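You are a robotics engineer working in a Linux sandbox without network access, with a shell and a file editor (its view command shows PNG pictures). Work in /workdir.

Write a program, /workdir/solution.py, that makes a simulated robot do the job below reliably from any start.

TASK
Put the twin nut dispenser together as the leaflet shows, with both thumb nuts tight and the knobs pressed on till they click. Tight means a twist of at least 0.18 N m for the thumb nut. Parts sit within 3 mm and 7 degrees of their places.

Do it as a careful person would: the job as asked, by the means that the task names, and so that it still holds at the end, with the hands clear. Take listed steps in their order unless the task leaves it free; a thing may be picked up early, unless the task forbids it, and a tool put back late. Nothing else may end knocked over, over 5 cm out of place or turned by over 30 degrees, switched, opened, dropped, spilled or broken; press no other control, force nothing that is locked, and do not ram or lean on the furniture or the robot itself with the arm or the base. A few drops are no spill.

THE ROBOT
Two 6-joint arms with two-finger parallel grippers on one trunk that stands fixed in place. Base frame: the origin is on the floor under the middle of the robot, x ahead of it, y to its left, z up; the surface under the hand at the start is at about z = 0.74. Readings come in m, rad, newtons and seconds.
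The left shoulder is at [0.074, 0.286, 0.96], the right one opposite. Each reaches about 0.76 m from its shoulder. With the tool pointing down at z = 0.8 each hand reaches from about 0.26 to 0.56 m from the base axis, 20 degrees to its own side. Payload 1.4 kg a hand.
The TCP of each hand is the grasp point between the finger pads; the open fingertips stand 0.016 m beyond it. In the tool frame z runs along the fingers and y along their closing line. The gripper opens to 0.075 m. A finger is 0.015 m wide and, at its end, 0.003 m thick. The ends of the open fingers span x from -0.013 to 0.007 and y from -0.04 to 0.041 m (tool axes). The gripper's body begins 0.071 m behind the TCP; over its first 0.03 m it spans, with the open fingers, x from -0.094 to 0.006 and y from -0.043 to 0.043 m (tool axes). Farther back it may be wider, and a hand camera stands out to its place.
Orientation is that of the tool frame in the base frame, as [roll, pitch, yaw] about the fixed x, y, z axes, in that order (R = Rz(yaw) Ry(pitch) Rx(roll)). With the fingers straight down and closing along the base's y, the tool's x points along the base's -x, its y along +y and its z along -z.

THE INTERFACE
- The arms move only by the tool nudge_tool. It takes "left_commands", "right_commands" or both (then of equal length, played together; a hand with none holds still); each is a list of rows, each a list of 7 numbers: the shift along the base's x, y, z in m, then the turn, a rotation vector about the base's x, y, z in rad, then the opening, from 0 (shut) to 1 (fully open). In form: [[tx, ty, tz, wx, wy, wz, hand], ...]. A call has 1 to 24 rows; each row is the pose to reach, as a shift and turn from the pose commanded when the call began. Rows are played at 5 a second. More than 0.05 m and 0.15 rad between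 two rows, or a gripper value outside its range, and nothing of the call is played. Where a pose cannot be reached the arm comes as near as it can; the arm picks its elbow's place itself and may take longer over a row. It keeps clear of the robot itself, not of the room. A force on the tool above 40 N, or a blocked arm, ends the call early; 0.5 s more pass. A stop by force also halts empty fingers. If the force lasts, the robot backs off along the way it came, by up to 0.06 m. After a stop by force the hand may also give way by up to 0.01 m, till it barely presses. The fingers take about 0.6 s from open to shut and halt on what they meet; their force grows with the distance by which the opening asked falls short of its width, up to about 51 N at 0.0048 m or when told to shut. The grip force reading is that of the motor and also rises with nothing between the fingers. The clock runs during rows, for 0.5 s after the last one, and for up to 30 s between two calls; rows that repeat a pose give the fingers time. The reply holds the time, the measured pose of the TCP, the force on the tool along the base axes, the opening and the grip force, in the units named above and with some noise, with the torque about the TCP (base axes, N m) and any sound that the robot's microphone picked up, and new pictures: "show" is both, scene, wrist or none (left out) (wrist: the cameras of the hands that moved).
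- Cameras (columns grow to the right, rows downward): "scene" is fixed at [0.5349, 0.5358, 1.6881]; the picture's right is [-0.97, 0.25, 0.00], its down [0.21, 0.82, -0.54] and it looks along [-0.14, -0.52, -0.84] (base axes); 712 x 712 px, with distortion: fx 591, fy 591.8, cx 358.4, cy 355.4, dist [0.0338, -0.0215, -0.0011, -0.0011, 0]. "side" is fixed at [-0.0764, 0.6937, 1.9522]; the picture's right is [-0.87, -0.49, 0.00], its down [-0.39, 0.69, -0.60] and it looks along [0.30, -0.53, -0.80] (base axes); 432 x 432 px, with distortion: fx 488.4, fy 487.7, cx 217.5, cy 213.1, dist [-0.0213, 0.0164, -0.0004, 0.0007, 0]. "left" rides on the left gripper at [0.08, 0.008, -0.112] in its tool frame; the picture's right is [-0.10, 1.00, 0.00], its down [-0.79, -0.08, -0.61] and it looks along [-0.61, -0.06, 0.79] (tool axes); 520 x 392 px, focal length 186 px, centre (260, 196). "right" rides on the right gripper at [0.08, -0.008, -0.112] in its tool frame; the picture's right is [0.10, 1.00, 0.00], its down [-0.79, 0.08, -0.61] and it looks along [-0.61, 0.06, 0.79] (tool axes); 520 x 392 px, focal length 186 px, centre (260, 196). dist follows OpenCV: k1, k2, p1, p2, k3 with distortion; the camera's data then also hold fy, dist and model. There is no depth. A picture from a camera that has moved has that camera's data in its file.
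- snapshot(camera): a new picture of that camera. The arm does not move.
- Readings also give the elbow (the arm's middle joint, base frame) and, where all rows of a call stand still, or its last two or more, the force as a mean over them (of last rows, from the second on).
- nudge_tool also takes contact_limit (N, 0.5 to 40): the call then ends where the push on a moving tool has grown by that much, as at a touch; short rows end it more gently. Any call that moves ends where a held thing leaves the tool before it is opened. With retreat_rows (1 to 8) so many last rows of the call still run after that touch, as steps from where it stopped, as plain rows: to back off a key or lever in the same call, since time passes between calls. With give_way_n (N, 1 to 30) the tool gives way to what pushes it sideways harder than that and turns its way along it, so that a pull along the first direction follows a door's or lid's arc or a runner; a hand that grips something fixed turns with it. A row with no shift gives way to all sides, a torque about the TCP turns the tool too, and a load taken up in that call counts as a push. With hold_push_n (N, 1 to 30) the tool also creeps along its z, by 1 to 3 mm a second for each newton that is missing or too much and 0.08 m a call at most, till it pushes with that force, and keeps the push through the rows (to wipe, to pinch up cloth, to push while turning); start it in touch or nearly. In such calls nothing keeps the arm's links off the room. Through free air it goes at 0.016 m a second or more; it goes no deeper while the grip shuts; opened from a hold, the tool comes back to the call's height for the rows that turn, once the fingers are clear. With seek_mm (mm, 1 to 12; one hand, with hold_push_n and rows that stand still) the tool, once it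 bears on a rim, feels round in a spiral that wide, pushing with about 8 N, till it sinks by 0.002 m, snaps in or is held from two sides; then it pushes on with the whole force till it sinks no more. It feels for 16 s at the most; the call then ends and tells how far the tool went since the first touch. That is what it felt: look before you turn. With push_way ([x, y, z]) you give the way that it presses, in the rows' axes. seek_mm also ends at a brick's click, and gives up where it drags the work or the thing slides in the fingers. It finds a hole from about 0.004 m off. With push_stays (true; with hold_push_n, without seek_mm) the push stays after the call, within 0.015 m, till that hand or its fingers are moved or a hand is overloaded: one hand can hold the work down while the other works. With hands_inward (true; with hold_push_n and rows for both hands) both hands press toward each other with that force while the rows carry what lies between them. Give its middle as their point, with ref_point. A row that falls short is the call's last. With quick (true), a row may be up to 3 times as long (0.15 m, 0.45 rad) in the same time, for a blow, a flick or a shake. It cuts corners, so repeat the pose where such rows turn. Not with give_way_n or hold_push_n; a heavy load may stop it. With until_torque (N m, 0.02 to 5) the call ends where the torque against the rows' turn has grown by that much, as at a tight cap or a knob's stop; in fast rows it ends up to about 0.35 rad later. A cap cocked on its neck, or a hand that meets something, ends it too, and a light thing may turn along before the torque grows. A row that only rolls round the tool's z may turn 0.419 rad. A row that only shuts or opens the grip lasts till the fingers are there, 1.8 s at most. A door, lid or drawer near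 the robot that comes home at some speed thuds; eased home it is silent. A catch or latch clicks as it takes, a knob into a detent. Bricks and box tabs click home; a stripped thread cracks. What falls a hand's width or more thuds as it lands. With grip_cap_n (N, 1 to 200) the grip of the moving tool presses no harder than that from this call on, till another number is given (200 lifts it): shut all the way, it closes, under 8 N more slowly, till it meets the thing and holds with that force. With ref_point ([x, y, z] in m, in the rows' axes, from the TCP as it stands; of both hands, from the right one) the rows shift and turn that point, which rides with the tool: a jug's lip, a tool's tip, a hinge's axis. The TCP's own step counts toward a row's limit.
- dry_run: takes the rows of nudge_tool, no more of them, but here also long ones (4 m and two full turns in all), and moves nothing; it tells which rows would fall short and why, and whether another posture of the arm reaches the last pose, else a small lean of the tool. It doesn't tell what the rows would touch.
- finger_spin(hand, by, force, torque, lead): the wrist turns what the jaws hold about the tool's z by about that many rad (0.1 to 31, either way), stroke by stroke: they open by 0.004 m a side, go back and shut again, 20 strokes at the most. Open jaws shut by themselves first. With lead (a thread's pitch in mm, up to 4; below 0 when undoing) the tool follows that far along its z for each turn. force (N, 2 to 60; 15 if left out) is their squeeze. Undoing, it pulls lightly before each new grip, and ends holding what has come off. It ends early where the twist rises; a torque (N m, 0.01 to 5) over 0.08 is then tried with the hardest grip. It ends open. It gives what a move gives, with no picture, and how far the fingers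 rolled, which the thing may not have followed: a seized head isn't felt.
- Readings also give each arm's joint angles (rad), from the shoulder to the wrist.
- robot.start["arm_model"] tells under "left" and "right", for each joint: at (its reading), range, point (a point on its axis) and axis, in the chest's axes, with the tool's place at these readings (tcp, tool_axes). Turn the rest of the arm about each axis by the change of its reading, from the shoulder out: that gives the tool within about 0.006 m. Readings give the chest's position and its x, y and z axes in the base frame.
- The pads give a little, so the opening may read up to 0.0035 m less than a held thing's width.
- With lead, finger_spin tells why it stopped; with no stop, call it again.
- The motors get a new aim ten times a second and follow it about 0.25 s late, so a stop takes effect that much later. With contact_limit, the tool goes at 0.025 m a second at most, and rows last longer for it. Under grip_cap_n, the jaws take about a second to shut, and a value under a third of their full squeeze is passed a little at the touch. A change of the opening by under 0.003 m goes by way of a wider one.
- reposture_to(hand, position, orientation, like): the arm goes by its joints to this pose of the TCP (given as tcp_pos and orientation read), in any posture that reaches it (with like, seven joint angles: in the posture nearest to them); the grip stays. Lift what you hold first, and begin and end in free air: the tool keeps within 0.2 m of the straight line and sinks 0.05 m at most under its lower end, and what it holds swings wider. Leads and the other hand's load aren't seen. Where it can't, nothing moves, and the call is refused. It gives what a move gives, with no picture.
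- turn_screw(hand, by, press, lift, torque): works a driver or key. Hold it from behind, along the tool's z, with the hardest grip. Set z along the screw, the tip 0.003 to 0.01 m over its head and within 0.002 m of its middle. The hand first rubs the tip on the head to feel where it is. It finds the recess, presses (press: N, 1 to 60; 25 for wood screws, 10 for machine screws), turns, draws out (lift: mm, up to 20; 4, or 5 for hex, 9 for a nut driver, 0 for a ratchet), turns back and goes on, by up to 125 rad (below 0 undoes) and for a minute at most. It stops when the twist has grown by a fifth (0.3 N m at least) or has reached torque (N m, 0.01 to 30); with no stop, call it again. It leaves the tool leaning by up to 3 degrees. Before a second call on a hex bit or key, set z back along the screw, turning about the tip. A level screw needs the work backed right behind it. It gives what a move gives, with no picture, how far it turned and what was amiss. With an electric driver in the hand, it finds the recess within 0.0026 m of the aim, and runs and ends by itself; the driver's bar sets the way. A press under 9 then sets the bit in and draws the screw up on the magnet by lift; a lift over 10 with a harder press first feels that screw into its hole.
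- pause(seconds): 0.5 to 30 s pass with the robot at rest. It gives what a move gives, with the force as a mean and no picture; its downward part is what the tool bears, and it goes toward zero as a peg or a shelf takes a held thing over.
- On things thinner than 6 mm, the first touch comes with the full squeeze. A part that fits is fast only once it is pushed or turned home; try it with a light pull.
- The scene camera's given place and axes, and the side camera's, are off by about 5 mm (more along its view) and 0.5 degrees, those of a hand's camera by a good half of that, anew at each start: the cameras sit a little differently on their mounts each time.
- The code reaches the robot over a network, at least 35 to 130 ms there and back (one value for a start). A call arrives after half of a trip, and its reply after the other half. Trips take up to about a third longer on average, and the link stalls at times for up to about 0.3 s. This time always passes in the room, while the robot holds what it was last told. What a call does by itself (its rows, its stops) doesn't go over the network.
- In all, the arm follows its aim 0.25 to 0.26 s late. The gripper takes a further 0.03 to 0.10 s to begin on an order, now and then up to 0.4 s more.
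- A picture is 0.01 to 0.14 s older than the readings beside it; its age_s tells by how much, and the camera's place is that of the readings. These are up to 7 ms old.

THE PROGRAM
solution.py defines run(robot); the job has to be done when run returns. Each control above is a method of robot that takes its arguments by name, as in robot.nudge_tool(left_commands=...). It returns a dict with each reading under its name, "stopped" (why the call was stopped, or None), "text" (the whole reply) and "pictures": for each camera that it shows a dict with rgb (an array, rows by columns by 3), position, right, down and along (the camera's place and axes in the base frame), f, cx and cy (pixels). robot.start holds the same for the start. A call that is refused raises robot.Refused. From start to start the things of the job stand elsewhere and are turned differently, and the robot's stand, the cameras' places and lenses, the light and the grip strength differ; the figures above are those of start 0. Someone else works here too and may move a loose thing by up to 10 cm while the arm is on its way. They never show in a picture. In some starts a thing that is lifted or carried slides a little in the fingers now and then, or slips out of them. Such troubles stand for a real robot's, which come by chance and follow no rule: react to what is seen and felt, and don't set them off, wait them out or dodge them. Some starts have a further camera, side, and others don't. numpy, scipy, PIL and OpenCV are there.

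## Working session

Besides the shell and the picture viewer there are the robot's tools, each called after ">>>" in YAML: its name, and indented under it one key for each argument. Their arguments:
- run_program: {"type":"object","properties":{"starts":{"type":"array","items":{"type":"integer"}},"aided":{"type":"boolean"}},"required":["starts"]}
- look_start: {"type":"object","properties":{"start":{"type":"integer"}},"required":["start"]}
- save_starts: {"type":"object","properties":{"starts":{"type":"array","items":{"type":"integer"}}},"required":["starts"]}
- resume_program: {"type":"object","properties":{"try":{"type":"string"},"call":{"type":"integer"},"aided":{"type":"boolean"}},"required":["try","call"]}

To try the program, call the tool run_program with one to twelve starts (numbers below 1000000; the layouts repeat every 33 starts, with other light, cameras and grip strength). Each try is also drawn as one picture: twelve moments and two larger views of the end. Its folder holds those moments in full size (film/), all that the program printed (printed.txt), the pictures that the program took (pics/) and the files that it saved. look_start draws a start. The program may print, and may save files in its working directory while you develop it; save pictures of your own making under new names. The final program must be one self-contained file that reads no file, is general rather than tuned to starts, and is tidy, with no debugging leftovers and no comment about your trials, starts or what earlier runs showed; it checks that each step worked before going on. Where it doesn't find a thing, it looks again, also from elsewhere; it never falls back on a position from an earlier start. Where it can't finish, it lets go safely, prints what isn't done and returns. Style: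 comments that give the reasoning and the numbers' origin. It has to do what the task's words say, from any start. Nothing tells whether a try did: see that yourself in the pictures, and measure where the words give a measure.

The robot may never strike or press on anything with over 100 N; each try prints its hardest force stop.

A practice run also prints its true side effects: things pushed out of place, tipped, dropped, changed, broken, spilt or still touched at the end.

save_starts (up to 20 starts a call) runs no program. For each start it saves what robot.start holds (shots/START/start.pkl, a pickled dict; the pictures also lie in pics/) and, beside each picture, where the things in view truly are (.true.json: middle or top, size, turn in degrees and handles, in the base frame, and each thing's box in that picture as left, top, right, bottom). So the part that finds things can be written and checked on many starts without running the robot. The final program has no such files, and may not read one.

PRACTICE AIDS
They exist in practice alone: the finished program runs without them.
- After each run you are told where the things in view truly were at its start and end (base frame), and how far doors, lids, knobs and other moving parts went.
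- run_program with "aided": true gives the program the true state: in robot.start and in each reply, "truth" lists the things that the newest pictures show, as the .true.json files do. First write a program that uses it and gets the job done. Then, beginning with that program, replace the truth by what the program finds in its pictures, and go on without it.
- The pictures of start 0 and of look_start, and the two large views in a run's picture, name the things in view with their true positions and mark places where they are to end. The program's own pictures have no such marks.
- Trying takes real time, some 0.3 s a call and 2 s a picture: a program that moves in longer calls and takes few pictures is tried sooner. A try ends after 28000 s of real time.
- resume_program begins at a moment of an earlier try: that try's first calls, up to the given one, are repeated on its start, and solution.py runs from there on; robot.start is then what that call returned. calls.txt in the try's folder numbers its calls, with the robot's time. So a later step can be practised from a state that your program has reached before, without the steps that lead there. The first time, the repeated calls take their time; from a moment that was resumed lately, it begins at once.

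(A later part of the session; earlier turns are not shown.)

```bash
cd /workdir && sed -n 55,90p src/30_vision.py; cat src/35_search.py src/40_world.py
```

```text
        wood = cv2.morphologyEx(np.uint8((read(self.looks[WOOD], pixels) > 0.5) & self.inside(pixels)),
                                cv2.MORPH_OPEN, np.ones((7, 7))) > 0
        x, y = x[wood.sum(1) > 12, 0], y[0, wood.sum(0) > 12]
        return np.array([x[0], x[-1], y[0], y[-1]])

    def classify(self, wood):
        """How much each pixel looks like each material. Measuring against the table's colour takes out
        the light and the camera's cast; grey things then lie at a = -0.12, b = 0.22."""
        colour = cv2.GaussianBlur(self.rgb.astype(np.float32), (0, 0), 0.7) + 8
        r, g, b = np.log(colour / (wood + 8).astype(np.float32)).transpose(2, 0, 1)
        a, b, light = r - g, b - g, (r + g + b) / 3
        looks = {RED: ramp(a, 0.15, 0.4) * ramp(b + 0.3 * a, -0.1, 0.1),
                 ORANGE: ramp(a, 0.12, 0.3) * ramp(b + 0.3 * a, 0, -0.2),
                 GREEN: ramp(a, -0.2, -0.45) * ramp(b, 0.2, 0.05), BLUE: ramp(a, -0.2, -0.35) * ramp(b, 0.32, 0.48),
                 YELLOW: ramp(abs(a + 0.03), 0.25, 0.12) * ramp(b, -0.2, -0.45)}
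        plain = 1 - np.minimum(sum(looks.values()), 1)
        grey = ramp(b - a, 0.08, 0.22)
        looks[BLACK] = plain * ramp(light + 0.5 * (1 - grey), -0.2, -0.65)
        looks[WHITE] = looks[METAL] = looks[CLEAR] = plain * grey * ramp(light, -1.1, -0.7)
        looks[WOOD] = plain * (1 - grey) * ramp(light, -1.4, -1.0)
        self.looks = looks

    def nearness(self, sigma):
        """For eight directions, how near each pixel is to an edge that runs that way,
        less what the clutter around it would give by chance."""
        if self.distances is None:
            smooth = cv2.GaussianBlur(self.tone, (0, 0), 0.6)
            grey = smooth.mean(2, keepdims=True)
            channels = np.concatenate([grey, 1.4 * (smooth - grey)], axis=2)
            gx, gy = (cv2.Sobel(channels, cv2.CV_32F, *order) for order in ((1, 0), (0, 1)))
            xx, yy, xy = (np.einsum("ijk,ijk->ij", u, v) for u, v in ((gx, gx), (gy, gy), (gx, gy)))
            angle, size = 0.5 * np.arctan2(2 * xy, xx - yy), np.sqrt(xx + yy)
            edges = cv2.Canny((size * np.cos(angle)).astype(np.int16), (size * np.sin(angle)).astype(np.int16),
                              30, 50, L2gradient=True) > 0
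            self.distances = []
            for k in range(8):


# ------------------------------------------------------------------ finding parts

def colours(view, kind, pose, others):
    """The share of a part's visible surface that has its colour in the picture, and the share that is visible."""
    local = apply(inverse(view.T) @ pose, kind.specks + 0.08 * (kind.middle - kind.specks))
    pixels = view.pixels(local)
    pixels = pixels[view.inside(pixels) & (local[:, 2] > 0.01)]
    _, _, stuff, owner = cast(view, [(kind.mesh, pose), *others, *view.blockers], pixels)
    if CLEAR in kind.speck_stuff:
        stuff[owner < 0], owner[owner < 0] = CLEAR, 0
    shown = (owner == 0) & (stuff != VAGUE)
    looks = [view.looks[s][v, u] for s, (u, v) in zip(stuff[shown], np.rint(pixels[shown]).astype(int))]
    return np.mean(looks) if looks else 0, shown.sum() / len(local)


def apron(kind, rest):
    """Points of the table just round a part that lies so, and the outward direction at each."""
    foot = cv2.convexHull((apply(rest, kind.mesh.points)[:, :2] / MM).astype(np.float32))[:, 0] * MM
    foot = np.vstack([foot, foot[0]])
    way = np.r_[0, np.cumsum(np.linalg.norm(np.diff(foot, axis=0), axis=1))]
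    points = np.array([np.interp(np.arange(24) / 24 * way[-1], way, column) for column in foot.T]).T
    out = (np.roll(points, -1, 0) - np.roll(points, 1, 0))[:, ::-1] * (1, -1)
    out /= np.linalg.norm(out, axis=1, keepdims=True)
    return np.c_[points + 0.009 * out, np.zeros(24)], np.c_[out, np.zeros(24)]


# Turned by so many degrees, these parts look nearly the same.
RIVALS = {STAND.name: 180, WHEEL.name: 180, HOUSING.name: 90}


class Search:
    """Looks for a part in what the known shapes leave of a view: first by colours, all over the table,
    then by edges at the likeliest places."""

    HIDDEN = 0.35

    def __init__(self, view, table, known):
        self.view, self.known = view, []
        self.looks = np.zeros((YELLOW + 1, *view.size[::-1]), np.float16)
        for stuff, look in view.looks.items():
            self.looks[stuff] = look
        self.pixels = np.mgrid[1:view.size[1]:3, 1:view.size[0]:3][::-1].transpose(1, 2, 0)
        x, y, _ = view.at_height(self.pixels.reshape(-1, 2), TABLE).T
        self.hide((x < table[0]) | (x > table[1]) | (y < table[2]) | (y > table[3]), (BLACK, WHITE, METAL, CLEAR))
        self.explain(view.blockers)
        self.known = []
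        self.explain(known)

    def hide(self, mask, materials):
        """Makes these of the grid's pixels count neither for nor against a guess."""
        mask = np.pad(np.kron(mask.reshape(self.pixels.shape[:2]), np.ones((3, 3), np.uint8)), (0, 2))
        mask = cv2.dilate(mask[:self.view.size[1], :self.view.size[0]], np.ones((3, 3))) > 0
        for stuff in materials:
            self.looks[stuff, mask] = self.HIDDEN

    def explain(self, shapes):
        self.known += shapes
        stuff = np.concatenate([cast(self.view, shapes, part, None)[2] for part in np.array_split(self.pixels.reshape(-1, 2), 8)])
        self.hide((stuff != NOTHING) & (stuff != CLEAR), self.view.looks)
        self.hide(stuff == CLEAR, (WHITE, METAL, CLEAR, WOOD))

    def look(self, points, stuff):
        local = apply(inverse(self.view.T), points).astype(np.float32)
        pixels = np.rint(self.view.pixels(local))
        inside = self.view.inside(pixels, 0) & (local[..., 2] > 0.01)
        u, v = np.moveaxis(np.where(inside[..., None], pixels, 0).astype(int), -1, 0)
        return np.where(inside, self.looks[stuff, v, u], self.HIDDEN)

    def guesses(self, kind, rest, yaws, region):
        """Poses on the table that put the part on its colours and wood before it, with their scores."""
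        step = np.clip(kind.radius / 22, 0.004, 0.007)
        cells = np.mgrid[region[0]:region[1]:step, region[2]:region[3]:step, TABLE:1][..., 0].transpose(1, 2, 0)
        rest = shifted(rest, -apply(rest, kind.specks).mean(0) * (1, 1, 0))
        specks, (table, outward) = apply(rest, kind.specks), apron(kind, rest)
        coloured = self.look(cells + specks.mean(0), np.bincount(kind.speck_stuff).argmax()) > 0.5
        cells = cells[cv2.dilate(np.uint8(coloured), np.ones((2 * int(0.5 * kind.radius / step) + 1,) * 2)) > 0]
        found = []
        for turn in hinge(2, yaws) if len(cells) else ():
            near = cells[self.look(cells[:, None] + apply(turn, specks[:8]), kind.speck_stuff[:8]).mean(1) > 0.3]
            round_it = near[:, None] + apply(turn, table)
            facing = ((self.view.T[:3, 3] - round_it) * apply(turn, outward)).sum(2) > -0.02
            score = (0.65 * self.look(near[:, None] + apply(turn, specks), kind.speck_stuff).mean(1)
                     + 0.35 * (self.look(round_it, WOOD) * facing).sum(1) / np.maximum(facing.sum(1), 1))
            for _ in range(4):
                if len(score) and score.max() > 0.42:
                    found.append((score.max(), shifted(turn @ rest, near[score.argmax()])))
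                    score[np.linalg.norm(near - near[score.argmax()], axis=1) < 0.6 * kind.radius] = 0
        return found

    def check(self, kind, pose):
        """Moves a guess onto the picture's edges. Gives how well it fits there, from 0 to 1, and that pose."""
        view = self.view
        turn = np.clip(0.5 / kind.radius, 5, 8) if kind.period or pose[2, 2] < 0.9 else 0
        sd = spread((4, 4, 0), 0) if kind is LEAFLET else spread(np.array([1, 1, 0]) * (4 + 50 * kind.radius), (0, 0, turn))
        for sigmas in (6, 4, 2.5)[kind.radius < 0.08:], (1.5,):
            outline, pivot = Outline(view, kind.mesh, pose, self.known), apply(pose, kind.middle)
            if outline.length[outline.plain].sum() < 20:
                return 0, pose
            step = anneal(lambda s, sigma: outline.rate(view, s, pivot, sigma), np.diag(sd ** 2), sigmas, 96)
            pose, sd = frame(pivot) @ stepped(step) @ shifted(pose, -pivot), sd / 3
        outline.update(view, pose)
        colour, visible = colours(view, kind, pose, self.known)
        return outline.support(view) * ramp(colour, 0.1, 0.6) * ramp(visible, 0.1, 0.6), pose

    def settle(self, kind, pose):
        """Like check, but also tries the turn that the part is easily taken for."""
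        turns = [0, RIVALS[kind.name] * DEG] if kind.name in RIVALS else [0]
        return max((self.check(kind, pose @ hinge(2, turn)) for turn in turns), key=lambda entry: entry[0])

    def find(self, kind, region, rests=None, yaws=None, most=8):
        """How well the likeliest pose of a part fits, and that pose."""
        guesses = []
        for rest in rests or [frame(kind.rest * EZ)]:
            period = kind.period if abs(rest[2, 2]) > 0.9 else 2 * np.pi
            step = min(15 * DEG, 0.02 / kind.radius)
            guesses += self.guesses(kind, rest, np.arange(0, period or step, step) if yaws is None else yaws, region)
        tried, found = [], [(0, 0, None)]
        for score, pose in sorted(guesses, key=lambda guess: -guess[0]):
            specks = apply(pose, kind.specks[:12])
            if len(tried) < most and all(np.linalg.norm(specks[:, None] - other, axis=2).min(1).max() > 0.25 * kind.radius
                                         or norm(specks.mean(0) - other[:12].mean(0)) > 0.5 * kind.radius for other in tried):
                tried.append(apply(pose, kind.specks))
                quality, pose = self.check(kind, pose)
                found.append((quality * ramp(score, 0.2, 0.8), ramp(score, 0.2, 0.8), pose))
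        quality, colour, pose = max(found, key=lambda entry: entry[0])
        if quality and kind.name in RIVALS:
            quality, pose = self.settle(kind, pose)
            quality *= colour
        return quality, pose


# ------------------------------------------------------------------ the robot's picture of the room

# Large things first: what they explain of a picture is not mistaken for a smaller one.
KIT = [STAND, LEAFLET, PLATE, RED_LID, GREEN_LID, HOUSING, HOUSING, WHEEL, WHEEL, HOPPER, HOPPER, RACK, CUP, CUP,
       KNOB, KNOB, NUT, NUT]
# These run along the table, to within so many degrees.
FACING = {LEAFLET: 0, STAND: 49, RACK: 49}
# These are modelled only well enough to keep clear of them.
SCENERY = LEAFLET, RACK


class World:
    LOST, SURE = 0.22, 0.62

    def __init__(self, start):
        self.belief = Belief()
        self.arms = {name: self.belief.add(Arm(name, start), Arm.PRIOR) for name in ("left", "right")}
        for arm in self.arms.values():
            self.drift(arm, np.inf)
        self.cameras, self.woods, self.table = {}, {}, None
        self.kit = [self.belief.add(Body(kind, np.eye(4)), np.zeros(6)) for kind in KIT]
        self.stand, self.rack = self.of(STAND)[0], self.of(RACK)[0]
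        for kind, x in (GREEN_TICKET, -43), (RED_TICKET, 43):
            self.kit.append(self.belief.add(Body(kind, at(x, 0, 8), self.rack), spread((3, 1, 0.3), (2, 0.2, 1.5))))

    @property
    def bodies(self):
        """Those whose place is known."""
        return [body for body in self.kit if body.root().trust]

    def of(self, kind):
        return [body for body in self.kit if body.kind is kind]

    def missing(self, trust=0):
        return [body for body in self.kit if not body.parent and body.trust <= trust]

    def drift(self, arm, way):
        """After the tool has gone this way (m), less is known of its wobble."""
        kept = np.exp(-way / 0.15)
        slot = slice(arm.slot.start + 15, arm.slot.stop)
        P = self.belief.P
        P[slot] *= kept
        P[:, slot] *= kept
        P[slot, slot] += np.diag(Arm.WOBBLE ** 2 * (1 - kept ** 2))
        arm.errors[15:] *= kept

    def read(self, reply):
        for arm in self.arms.values():
            before = arm.told
            arm.read(reply)
            step = difference(arm.told, before)
            self.drift(arm, norm(step[:3]) + 0.2 * norm(step[3:]))

    def lay(self, body, pose, shift, turn):
        """The body lies on the table at about this pose (mm, degrees)."""
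        body.parent, body.local = None, pose
        self.belief.forget(body, spread((shift, shift, 0.2), (0.1, 0.1, turn)), frame(body.middle()))

    def stir(self, body, size=1.0):
        """The body may have slid: between the pads, in its seat or on the table."""
        if isinstance(body.parent, Arm):
            self.belief.loosen(body, size * spread((5, 1, 5), (2, 9, 3)), body.parent.pose())
        elif body.parent:
            self.belief.loosen(body, size * spread(3.5, 4))
        else:
            turn = min(10, 0.4 / body.kind.radius)
            self.belief.loosen(body, size * spread((8, 8, 0), (0, 0, turn)), frame(body.middle()))

    def view(self, name, picture):
        view, arm = View(picture), self.arms.get(name)
        if name not in self.cameras:
            # How far the cameras sit from their told places is given with the robot's description.
            mount = Node(inverse(arm.told) @ view.T, arm) if arm else Node(view.T)
            self.cameras[name] = self.belief.add(mount, spread(2.7, 0.3) if arm else spread((5, 5, 9), 0.5))
        view.camera = self.cameras[name]
        view.T = view.camera.pose()
        view.blockers = [TRUNK_SHAPE] + [shape for other in self.arms.values() for shape in other.shapes(other is arm)]
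        wood = view.wood_colour()
        if wood is not None:
            self.woods[name] = wood
        view.classify(self.woods.get(name, np.array([165, 153, 122])))
        return view

    def fit(self, view, fingers=False):
        """Fits the bodies to a view. Gives, for each that it should show, how well it bears the body out and how
        much that counts."""
        shown = [body for body in self.bodies if self.in_view(view, body)]
        fitted, blockers = [body for body in shown if body.kind not in SCENERY], view.blockers
        if fingers:
            meshes = [kind.mesh for kind in FINGERS]
            view.blockers = [s for s in blockers if s[0] not in meshes or norm(s[1][:3, 3] - view.T[:3, 3]) > 0.17]
            fitted += view.camera.parent.fingers()
        fit = Fit(self.belief, view, fitted, [body for body in shown if body not in fitted])
        view.blockers, seen, weight = blockers, {}, {}
        for body in [body for body in shown if body in fit.support]:
            colour, visible = colours(view, body.kind, body.pose(), [b.shape() for b in shown if b is not body])
            if visible > 0.25:
                seen[body] = fit.support[body] * ramp(colour, 0.1, 0.45)
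                weight[body] = 0.6 * ramp(visible, 0.3, 0.8) * ramp(fit.length[body], 0, 120)
        return seen, weight

    def absorb(self, name, picture, watched=(), fingers=False):
        """Takes in a picture. The watched bodies are sought farther off if they do not fit where they were."""
        view = self.view(name, picture)
        seen, weight = self.fit(view, fingers)
        slid = [body for body in watched if seen.get(body, 1) < 0.6]
        for body in slid:
            self.stir(body)
        if slid:
            seen, weight = self.fit(view, fingers)
        # A picture that fits nothing may be at fault itself.
        if any(quality > Fit.GOOD and body.root() is not view.camera.root() for body, quality in seen.items()):
            for body in seen:
                judged = self.rack if body.parent is self.rack else body
                if judged.trust and not judged.parent:
                    judged.trust += weight[body] * (seen[body] - judged.trust) * (1 if judged is body else 0.5)
                    judged.trust *= judged.trust > self.LOST
        return view, seen

    @staticmethod
    def in_view(view, body):
        local = apply(inverse(view.T), body.middle())
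        size = view.f * body.kind.radius / max(local[2], 0.02)
        return local[2] > -body.kind.radius and size > 6 and view.inside(view.pixels(local), -1.5 * size - 15)

    def with_load(self, body):
        """One shape for a body and all that it carries."""
        parts = [(b.kind, inverse(body.pose()) @ b.pose()) for b in self.kit if b.root() is body]
        if len(parts) == 1:
            return body.kind
        return Kind(body.kind.name, [placed(solid, frame(T[:3, 3] / MM, T[:3, :3])) for kind, T in parts for solid in kind.solids])

    def refit(self, view, bodies):
        fitted = [body for body in self.bodies if body.root() in bodies and body.kind not in SCENERY]
        if fitted:
            Fit(self.belief, view, fitted, [body for body in self.bodies if body not in fitted])

    def review(self, view, body):
        """Turns a body on the table if a close view shows that it was taken for its rival. Tells whether it did."""
        if body.kind.name not in RIVALS or body.parent:
            return False
        quality, pose = Search(view, self.table, [b.shape() for b in self.bodies if b is not body]).settle(body.kind, body.pose())
        wrong = quality > Fit.GOOD and norm(difference(pose, body.pose())[3:]) > 1
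        if wrong:
            self.lay(body, pose, 3, 3)
            self.refit(view, [body])
        return wrong

    def discover(self, view, least):
        """Places the missing bodies that fit the view at least so well, and doubtful ones that fit better elsewhere."""
        if self.table is None:
            self.table = view.table()
        search, found = None, []
        for body in self.missing(self.SURE):
            if body is not self.stand and not self.stand.trust:
                break
            if body.trust and body.kind in (STAND, LEAFLET):
                continue
            search = search or Search(view, self.table, [b.shape() for b in self.bodies])
            kind, region, limit = self.with_load(body), self.table.copy(), FACING.get(body.kind)
            yaws = None if limit is None else (np.arange(-limit, limit + 1, 7) - 90) * DEG
            x, y = self.stand.pose()[:2, 3]
            if kind is LEAFLET:
                # It stands behind the stand. Its white is that of the wall, so only the wood round it places it.
                quality, pose = Search(view, (-9, 9, -9, 9), search.known).find(
                    kind, (x + 0.06, x + 0.25, y - 0.25, y + 0.25), yaws=yaws, most=1)
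            else:
                # Farther along the table lies somebody else's work.
                region[2:] = np.clip(region[2:], y - 0.7, y + 0.7) if self.stand.trust else region[2:]
                quality, pose = search.find(kind, region, yaws=yaws)
            # These three have colours and sizes that nothing else has.
            quality = np.sqrt(quality) if body.kind in FACING else quality
            if quality > max(least, body.trust + 0.2):
                self.lay(body, pose, 12, 6 if kind.period else 0)
                body.trust = quality
                found.append(body)
                search.explain([(kind.mesh, pose)])
        self.refit(view, found)
```

```bash
cd /workdir && cat src/50_plan.py src/60_motion.py
```

```text
# ------------------------------------------------------------------ keeping clear

def skin(kind):
    """Points all over a part's boxes, 30 mm apart at the most."""
    return np.vstack([np.stack(np.meshgrid(*[np.linspace(a, b, 2 + int((b - a) / 0.03)) for a, b in box]), -1)
                      .reshape(-1, 3) for box in kind.boxes])


class Room:
    """All that one arm has to keep clear of: the table, the robot, and the bodies but for those left out."""

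    def __init__(self, world, arm, without=(), extra=(), other_arm=True):
        self.arm = arm
        placed_kinds = [(b.kind, b.pose()) for b in world.bodies if b not in without and b.root() is not arm]
        boxes = [(T @ frame(box.mean(1)), np.diff(box)[:, 0] / 2, kind.period == 0)
                 for kind, T in [*placed_kinds, *extra] for box in kind.boxes]
        self.poses, self.halves, self.round = (np.array(x) for x in zip(*boxes))
        self.other = next(a.balls(a.q, a.width) for a in world.arms.values() if a is not arm) if other_arm else None

    def distance(self, points):
        """Distance of each point (last axis x, y, z) from the nearest body or the table."""
        flat = points.reshape(-1, 3)
        least = flat[:, 2] - TABLE
        for T, half, is_round in zip(self.poses, self.halves, self.round):
            extent = abs(T[:3, :3]) @ half + 0.09
            near = np.flatnonzero(np.all(abs(flat - T[:3, 3]) < extent, axis=1))
            if len(near):
                local = (flat[near] - T[:3, 3]) @ T[:3, :3]
                gap = abs(local) - half
                if is_round:
                    gap = np.c_[np.hypot(local[:, 0], local[:, 1]) - half[0], gap[:, 2]]
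                outside = np.linalg.norm(np.maximum(gap, 0), axis=1) + np.minimum(gap.max(1), 0)
                least[near] = np.minimum(least[near], outside)
        return least.reshape(points.shape[:-1])

    def clearance(self, q, width, load=None):
        """Free room round the arm at each of the readings q. load is a held part's kind and pose in the tool.
        The fingers are placed more exactly than the rest, which counts as thicker."""
        centres, radii = self.arm.balls(q, width)
        hand = len(BALLS[1])
        centres, radii = centres[:, hand:], radii[hand:] + 5 * MM * (radii[hand:] > 11.9 * MM)
        if load:
            points = apply(self.arm.tool(q) @ load[1], skin(load[0]))
            centres, radii = np.concatenate([centres, points], 1), np.r_[radii, np.zeros(points.shape[1])]
        free = self.distance(centres)
        for box in TRUNK.reshape(-1, 3, 2) * MM:
            gap = np.maximum(abs(centres - box.mean(1)) - np.diff(box)[:, 0] / 2, 0)
            free = np.minimum(free, np.linalg.norm(gap, axis=2) - 0.01)
        free = (free - radii).min(1)
        if self.other:
            spots, sizes = (x[self.other[1] > 0.011] for x in self.other)
            squares = (centres ** 2).sum(2)[..., None] - 2 * centres @ spots.T + (spots ** 2).sum(1)
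            free = np.minimum(free, (np.sqrt(np.maximum(squares, 0)) - sizes - radii[:, None]).min((1, 2)) - 0.015)
        return free


def strain(q, spare):
    """A cost that grows as an arm nears its full reach or a joint's end, and is infinite beyond."""
    margin = np.minimum(q - LIMITS[:, 0], LIMITS[:, 1] - q).min(-1)
    cost = 1.5 * ramp(spare, 0.05, 0.008) ** 2 + ramp(margin, 0.3, 0.06) ** 2 + 0.08 * q[..., 5] ** 2
    return np.where((spare > 0.008) & (margin > 0.06) & (abs(q[..., 0]) < 1.9), cost + 0.1 * (q[..., 4] - 1.57) ** 2, np.inf)


def posture_cost(room, poses, shifts, width):
    """The cost of working at each of the tool poses and at these shifts from them."""
    q, spare = room.arm.solve(np.array([shifted(poses, shift) for shift in shifts]))
    cost = strain(q, spare).max(0)
    fit = np.flatnonzero(np.isfinite(cost))
    if len(fit):
        free = room.clearance(q[:, fit].reshape(-1, 6), width).reshape(len(shifts), -1)
        # The fingertips may come near the table, so the poses are judged a little higher up.
        free = free.min(0)
        cost[fit] += np.where(free > 0.5 * MM, 1.5 * ramp(free, 8 * MM, 0) ** 2, np.inf)
    return cost


def between(a, b, step=0.06):
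    return np.linspace(a, b, 2 + int(abs(b - a).max() / step))


def route(room, start, goal, width, load=None):
    """Readings to pass on the way from start to goal: the shortest of some detours that keeps 25 mm clear,
    or as much as the two ends allow. Also gives by how much it falls short of that."""
    arm = room.arm

    def exits(q):
        T = arm.tool(q)
        back = T[:3, 2]
        shifts = [d * way for d in (0.04, 0.09, 0.16) for way in (EZ, -back, (EZ - back) * 0.7, -back * (1, 1, 0))]
        near, spare = arm.solve(np.array([shifted(T, shift) for shift in shifts]))
        raised = [q - (0, a, 0, 0, 0, 0) for a in (0.12, 0.25, 0.45)]
        folded = [np.r_[q[0], a, b, c, np.pi / 2, q[5] * k] for a, b, c in ((-0.2, 1.75, 1.1), (-0.6, 2.2, 1.0)) for k in (1, 0)]
        return [q, *near[np.isfinite(strain(near, spare))], *raised, *folded]

    ends = arm.tool(np.array([start, goal]))[:, :3, 3]
    given = room.clearance(np.array([start, goal]), width, load)

    def shortfall(a, b):
        q = between(a, b)
        away = np.linalg.norm(arm.tool(q)[:, None, :3, 3] - ends, axis=2)
        needed = np.minimum(0.025, (given - 2 * MM + 0.2 * away).min(1))
        return max((needed - room.clearance(q, width, load)).max(), 0)

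    def length(a, b):
        return np.max(abs(b - a) * (1.5, 1.5, 1.2, 1, 1, 1)) + 0.2 * norm(b - a)

    outs = [(q, shortfall(start, q)) for q in exits(start)]
    ins = [(q, shortfall(q, goal)) for q in exits(goal)]
    ways = sorted(((length(start, a) + length(a, b) + length(b, goal) + 300 * max(lack_a, lack_b), i, j)
                   for i, (a, lack_a) in enumerate(outs) for j, (b, lack_b) in enumerate(ins)))
    best = np.inf, None, None
    for cost, i, j in ways:
        if cost >= best[0]:
            break
        lack = shortfall(outs[i][0], ins[j][0])
        if cost + 300 * lack < best[0]:
            best = cost + 300 * lack, [outs[i][0], ins[j][0], goal], max(lack, outs[i][1], ins[j][1])
    return best[1:]


# ------------------------------------------------------------------ grips

class Grip:
    """A way to hold a part: the fingers close to width round the point (x, y), with their tips at height tip
    (mm, the part's axes). The tool leans by tilt toward yaw, which is across the closing line."""

    def __init__(self, tip, width, tilt, yaw=90, x=0, y=0, gap=10, cost=0.0):
        lean = tilt * DEG
        below = 9 * np.cos(lean) + (7.4 if tilt > 0 else 3) * abs(np.sin(lean))
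        # The middle of the fingertip's pad is 7 mm beyond the TCP.
        self.T = at(x, y, tip + below) @ hinge(2, yaw * DEG) @ hinge(1, -lean) @ DOWN @ at(1, 0, -7)
        self.width, self.opening = width * MM, min((width + 2 * gap) * MM, OPEN)
        self.ajar = min(self.opening, self.width + 0.012)
        self.tilt, self.cost = tilt, cost + ((tilt - 12) / 45) ** 2


def leaning(first, last, **how):
    return [Grip(tilt=tilt, **how) for tilt in range(first, last + 1, 6)]


LID_GRIPS = leaning(-6, 66, tip=13.5, width=35.2) + leaning(-6, 66, tip=13.5, width=13, yaw=0)
TICKET_GRIPS = (leaning(-30, 66, tip=24, width=54)
                + [g for yaw in (0, 180) for g in leaning(0, 66, tip=28, width=3.4, yaw=yaw, cost=0.5)])
TICKETS = RED_TICKET, GREEN_TICKET
GRIPS = {
    CUP: leaning(-6, 60, tip=27, width=54),
    # With a finger in each square hole, the plate hangs in balance and the camera sees both studs.
    PLATE: leaning(-6, 54, tip=2, width=62.4),
    NUT: leaning(0, 54, tip=3.5, width=24.6),
    HOUSING: leaning(-6, 66, tip=44, width=58)
    + [g for x in (-16, 16) for g in leaning(-6, 66, tip=44, width=48, yaw=0, x=x, cost=1)],
    # By the two upper vanes: the lower ones leave the fingers no room in the housing.
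    WHEEL: leaning(-6, 54, tip=7, width=21.7, gap=8) + leaning(-6, 54, tip=7, width=21.7, gap=8, yaw=-90),
    KNOB: leaning(-30, 54, tip=3.5, width=28.5),
    HOPPER: leaning(-6, 78, tip=88, width=55.3, yaw=0)
    + leaning(-6, 66, tip=88, width=2.5, x=41.5, gap=12, cost=0.5) + leaning(-6, 66, tip=88, width=2.5, x=-41.5, gap=12, cost=0.5),
    RED_LID: LID_GRIPS, GREEN_LID: LID_GRIPS, RED_TICKET: TICKET_GRIPS, GREEN_TICKET: TICKET_GRIPS}


def likenesses(kind):
    """The turns about its z that leave a part as it was."""
    return hinge(2, np.arange(0, 2 * np.pi - 0.01, kind.period or 15 * DEG))


def grip_costs(room, kind, pose, shift, release):
    """For each grip, the cost of holding a part at this pose and a shift from it, and the best of its like poses."""
    poses, grips = pose @ likenesses(kind), GRIPS[kind]
    costs = np.full((len(grips), len(poses)), np.inf)
    widths = np.array([g.ajar if release else g.opening for g in grips])
    for width in set(widths):
        rows = np.flatnonzero(widths == width)
        tools = np.array([poses @ grips[k].T for k in rows])
        costs[rows] = posture_cost(room, tools.reshape(-1, 4, 4), [0 * EZ, shift], width).reshape(len(rows), -1)
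    return costs.min(1), poses[costs.argmin(1)]


# ------------------------------------------------------------------ carrying

HOVER = 0.018


class Seat:
    """Where a part belongs on its parent, and how far (mm) it travels there after it could first touch."""

    def __init__(self, kind, parent, local, entry):
        self.kind, self.parent, self.local, self.entry, self.body = kind, parent, local, entry * MM, None

    def pose(self):
        return self.parent.pose() @ self.local

    def offset(self, body):
        return step_of(inverse(self.pose()) @ body.pose())


def free_spots(world, body):
    """Places on the table with room for a body, spread before the two arms."""
    reach = np.linalg.norm(body.kind.mesh.points[:, :2], axis=1).max()
    x0, x1, y0, y1 = world.table
    grid = np.mgrid[max(x0, 0.19) + reach + 0.015:0.6:0.015, max(y0 + 0.1, -0.6):min(y1 - 0.1, 0.6):0.015].reshape(2, -1).T
    others = np.vstack([apply(b.pose(), skin(b.kind))[:, :2] for b in world.bodies if b is not body])
    free = KDTree(others).query(grid)[0] - reach
    spots = []
    for wish in (0.36, 0), (0.27, 0), (0.36, 0.16), (0.36, -0.16), (0.42, 0.35), (0.42, -0.35), (0.52, 0.2), (0.52, -0.2):
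        cost = np.linalg.norm(grid - wish, axis=1) / 0.1 + 1.5 * ramp(free, 0.06, 0.012) + 99 * (free < 0.012)
        if cost.min() < 9 and all(norm(grid[cost.argmin()] - spot) > 0.04 for spot in spots):
            spots.append(grid[cost.argmin()])
    return spots


class Carriage:
    """Plans how a part gets to its seat: by which arm and grip, and where it is put down to be taken anew."""

    def __init__(self, world, body, shunned):
        self.world, self.body = world, body
        self.rooms = [Room(world, arm, [body], other_arm=False) for arm in world.arms.values()]
        self.holds = [(arm, grip) for arm in world.arms.values() for grip in GRIPS[body.kind]]
        self.own = np.array([grip.cost + 0.4 * shunned.count((body, arm, grip)) for arm, grip in self.holds])
        self.taking, self.here = self.costs(body.pose())

    def costs(self, pose, shift=0.035 * EZ, release=False):
        return [np.concatenate(x) for x in zip(*[grip_costs(room, self.body.kind, pose, shift, release) for room in self.rooms])]

    def placing(self, seat):
        return self.costs(seat.pose(), (seat.entry + HOVER) * seat.pose()[:3, 2], True)

    def direct(self, seat):
        return (self.taking + self.own + self.placing(seat)[0]).min()

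    def stations(self):
        """Poses on the table, each with its costs and like poses."""
        kind = self.body.kind
        return [self.costs(planar(x, y, TABLE + kind.rest, yaw)) for x, y in free_spots(self.world, self.body)
                for yaw in np.arange(0, kind.period - 0.01 if kind.period else 0.1, 30 * DEG)]

    def first_leg(self, seat, detour):
        """Arm, grip, the like pose to take the part at and the one to bring it to, and whether that is its seat.
        detour is the cost of putting it down on the way."""
        ahead, there = self.placing(seat)
        final = np.ones(len(ahead), bool)
        if (self.taking + self.own + ahead).min() > detour + 0.5 and self.body.kind not in TICKETS:
            stations = self.stations()
            for _ in range(3):
                for (costs, poses), onward in [(station, (station[0] + self.own + ahead).min()) for station in stations]:
                    better = costs + detour + onward < ahead
                    ahead[better], there[better], final[better] = (costs + detour + onward)[better], poses[better], False
        total = self.taking + self.own + ahead
        k = total.argmin()
        if np.isinf(total[k]):
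            raise Trouble("no grip takes the %s to its place" % self.body.kind.name)
        return (*self.holds[k], self.here[k], there[k], final[k])


# ------------------------------------------------------------------ moving

SUBSETS = [np.flatnonzero([k >> j & 1 for j in range(6)]) for k in range(1, 64)]


def row_lengths(arm, q, shift, turn):
    """The tool's steps between readings q, in rows that may shift and turn by so much."""
    tools = links(arm.side, q)[5]
    shifts = np.linalg.norm(np.diff(tools[:, :3, 3], axis=0), axis=1)
    turns = Rotation.from_matrix(tools[1:, :3, :3] @ tools[:-1, :3, :3].transpose(0, 2, 1)).magnitude()
    return np.maximum(shifts / shift, turns / turn)


class Trouble(Exception):
    """A step did not work out."""


class Mover:
    """Moves the arms through readings, and keeps the world's picture up to date."""

    def __init__(self, robot, world):
        self.robot, self.world = robot, world
        self.reply, self.pictures, self.heard = robot.start, dict(robot.start["pictures"]), ""

    def send(self, commands, openings, **options):
        """One call that plays joint commands and openings, both given arm by arm."""
        rows = {arm.name + "_commands": self.rows(arm, commands[arm], openings[arm]).tolist() for arm in commands}
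        self.reply = self.robot.nudge_tool(**rows, **options)
        self.world.read(self.reply)
        self.pictures = dict(self.reply.get("pictures") or {})
        self.heard += str(self.reply.get("heard", ""))
        for arm in commands:
            arm.command, arm.opening = commands[arm][-1], openings[arm][-1]
        if self.reply["stopped"]:
            # A stop makes the measured pose the commanded one.
            for arm in commands:
                arm.command = arm.q.copy()
                arm.doubt = [P + np.diag([band ** 2, 0]) for P, band in zip(arm.doubt, BAND)]
            raise Trouble(self.reply["stopped"])
        if any(arm.held and not arm.holds() for arm in commands):
            raise Trouble("the fingers are empty")

    @staticmethod
    def rows(arm, commands, openings):
        tools = links(arm.side, np.vstack([arm.command, *commands]))[5]
        steps = np.array([difference(T, tools[0]) for T in tools])
        for before, step in zip(steps, steps[1:]):
            # Past half a turn, the rotation vector has to grow on instead of flipping over.
            if before[3:] @ step[3:] < -4:
                step[3:] *= 1 - 2 * np.pi / norm(step[3:])
        return np.c_[steps[1:], np.clip(np.asarray(openings) / OPEN, 0, 1)]

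    def play(self, arm, commands, openings=None, show="none", **options):
        """Plays joint commands, in as many calls as they need."""
        scale = 3 if options.get("quick") else 1
        openings = np.broadcast_to(arm.opening if openings is None else openings, len(commands))
        commands = np.vstack([arm.command, *commands])
        parts = np.ceil(row_lengths(arm, commands, 0.048 * scale, 0.146 * scale) + 1e-9).astype(int)
        commands = np.vstack([np.linspace(a, b, n + 1)[1:] for a, b, n in zip(commands, commands[1:], parts)])
        openings = np.repeat(openings, parts)
        while len(commands):
            # Rotation vectors lie the farther apart the longer they are.
            turns = self.rows(arm, commands[:24], openings[:24])[:, 3:6]
            long = np.linalg.norm(np.diff(turns, axis=0), axis=1) > 0.149 * scale
            count = long.argmax() + 1 if long.any() else len(turns)
            if 8 < count < len(commands) < count + 3:
                count -= 3
            self.send({arm: commands[:count]}, {arm: openings[:count]}, show=show if count == len(commands) else "none", **options)
            commands, openings = commands[count:], openings[count:]

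    @staticmethod
    def paced(arm, stations, speed):
        """Readings row by row along straight lines between the stations; speed is a share of the most allowed."""
        fine = np.vstack([between(a, b, 0.02) for a, b in zip(stations, stations[1:])])
        steps = np.maximum(row_lengths(arm, fine, 0.036, 0.105), abs(np.diff(fine, axis=0)).max(1) / 0.16)
        time = np.r_[0, np.cumsum(steps / speed + 1e-9)]
        # The first and the last row are the shorter, to ease the arm in and out.
        count = int(np.ceil(time[-1] + (time[-1] > 1.5)))
        weights = np.ones(count)
        weights[[0, -1]] = 0.5 if count > 2 else 1
        ticks = np.cumsum(weights) / weights.sum() * time[-1]
        return np.array([np.interp(ticks, time, joint) for joint in fine.T]).T

    @staticmethod
    def led(arm, path):
        """Commands for a path of readings: each joint's leads by its friction, in the way that it has to go."""
        commands, place = [], arm.q.copy()
        for q in path:
            moving = abs(q - place) > 1.5e-3
            commands.append(np.where(moving, q + np.sign(q - place) * arm.band, place) + arm.sag)
            place = np.where(moving, q, place)
        return np.array(commands)

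    @staticmethod
    def learn(arm, ways):
        """A joint that came to rest in free air, going one way, shows its sag plus or minus its friction."""
        for j in np.flatnonzero(ways):
            h = np.array([1, ways[j]])
            P = arm.doubt[j] + np.diag([(0.12 * BAND[j]) ** 2, (0.08 * BAND[j]) ** 2])
            gain = P @ h / (h @ P @ h + SCATTER[j] ** 2)
            miss = np.clip(arm.command[j] - arm.q[j] - arm.sag[j] - ways[j] * arm.band[j], -2 * BAND[j], 2 * BAND[j])
            arm.sag[j] += gain[0] * miss
            arm.band[j] = np.clip(arm.band[j] + gain[1] * miss, 0.5 * BAND[j], 1.8 * BAND[j])
            arm.doubt[j] = P - np.outer(gain, h @ P)

    def follow(self, arm, stations, speed=1.0, free=True, **options):
        path = np.vstack([arm.q, self.paced(arm, [arm.q, *stations], speed)])
        commands = self.led(arm, path[1:])
        # A picture is a little older than the readings, so the arm has to be at rest before it.
        self.play(arm, np.vstack([commands, commands[-1]]) if "show" in options else commands, **options)
        last = path[-1] - path[-2]
        self.learn(arm, free * np.sign(last) * (abs(last) > 1.5e-3))

    def line(self, arm, *goals, speed=0.4, **options):
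        """Takes the tool straight through true poses."""
        poses = [nudged(a, difference(b, a) * t) for a, b in zip([arm.pose(), *goals], goals) for t in np.linspace(0.2, 1, 5)]
        self.follow(arm, np.clip(arm.solve(np.array(poses))[0], *(LIMITS + (0.02, -0.02)).T), speed, **options)

    def steer(self, arm, goal, held, slack, stroke=None, gap=0.0, tries=4):
        """Takes a pose that rides on the tool (held) to within slack of a goal; tells how far from it that was.

        A joint that moves stops a little off its aim, so only those joints move that mend more than they spoil.
        With a stroke (joint turns), it is the end of that stroke that counts, and the pose waits a gap above it."""
        first = None
        for _ in range(tries):
            pose = arm.pose() @ held
            J, M = arm.steering(pose), np.eye(6)
            if stroke is not None:
                M[:, 2] = -(J @ stroke) / (J @ stroke)[2]
                M[2, 2] = 1
            miss = M @ step_of(inverse(goal) @ pose) - (0, 0, gap, 0, 0, 0)
            first = norm(miss[:3]) if first is None else first
            miss, J = miss / slack, M @ J / slack[:, None]
            best, change = miss @ miss - 0.5, np.zeros(6)
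            for joints in SUBSETS:
                A = J[:, joints]
                turn = np.linalg.solve(A.T @ A + np.eye(len(joints)) * 60, -A.T @ miss)
                cost = np.sum((miss + A @ turn) ** 2) + np.sum((A * SCATTER[joints]) ** 2) + 60 * turn @ turn
                if cost < best:
                    best, change = cost, turn @ np.eye(6)[joints]
            if miss @ miss < 1.5 or abs(change).max() < 1.5e-3:
                break
            self.follow(arm, [arm.q + change], 0.3)
        return first

    def travel(self, arm, goal, opening=None, **options):
        """Takes the tool to a true pose, round all that stands in the way."""
        load = (arm.held.kind, arm.held.local) if arm.held else None
        stations, lack = route(Room(self.world, arm), arm.q, arm.solve(goal)[0], max(arm.width, opening or 0), load)
        if lack > 0.012:
            raise Trouble("no free way for the %s arm" % arm.name)
        self.follow(arm, stations, openings=opening, **options)

    def withdraw(self, arm, distance=0.045, **options):
        """Takes the open fingers away from what they held, along the clearest line."""
        T, room = arm.pose(), Room(self.world, arm)
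        ways = [way / norm(way) for way in (EZ, EZ - T[:3, 2], -T[:3, 2], 0.01 * EZ - T[:3, 2] * (1, 1, 0))]

        def worth(way):
            q, spare = arm.solve(np.array([shifted(T, t * distance * way) for t in (0.2, 0.4, 0.7, 1)]))
            return np.minimum(room.clearance(q, arm.width), 0.01).sum() - 0.02 * min(strain(q, spare).max() / 4, 1)

        self.line(arm, shifted(T, distance * max(ways, key=worth)), speed=0.5, **options)

    def both(self, goals, **options):
        """Takes the two empty hands straight to their goals, high over the table."""
        ends = {arm: angles(arm.side, goal)[0] for arm, goal in zip(self.world.arms.values(), goals)}
        count = max(len(self.paced(arm, [arm.q, q], 1)) for arm, q in ends.items())
        commands = {arm: self.led(arm, np.linspace(arm.q, q, count + 1)[1:]) for arm, q in ends.items()}
        for rows in np.array_split(np.arange(count), 1 + count // 22):
            self.send({arm: commands[arm][rows] for arm in ends}, {arm: [OPEN] * len(rows) for arm in ends},
                      **(options if rows[-1] == count - 1 else {"show": "none"}))

    def fingers(self, arm, opening, **options):
        self.play(arm, [arm.command], opening, **options)
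```

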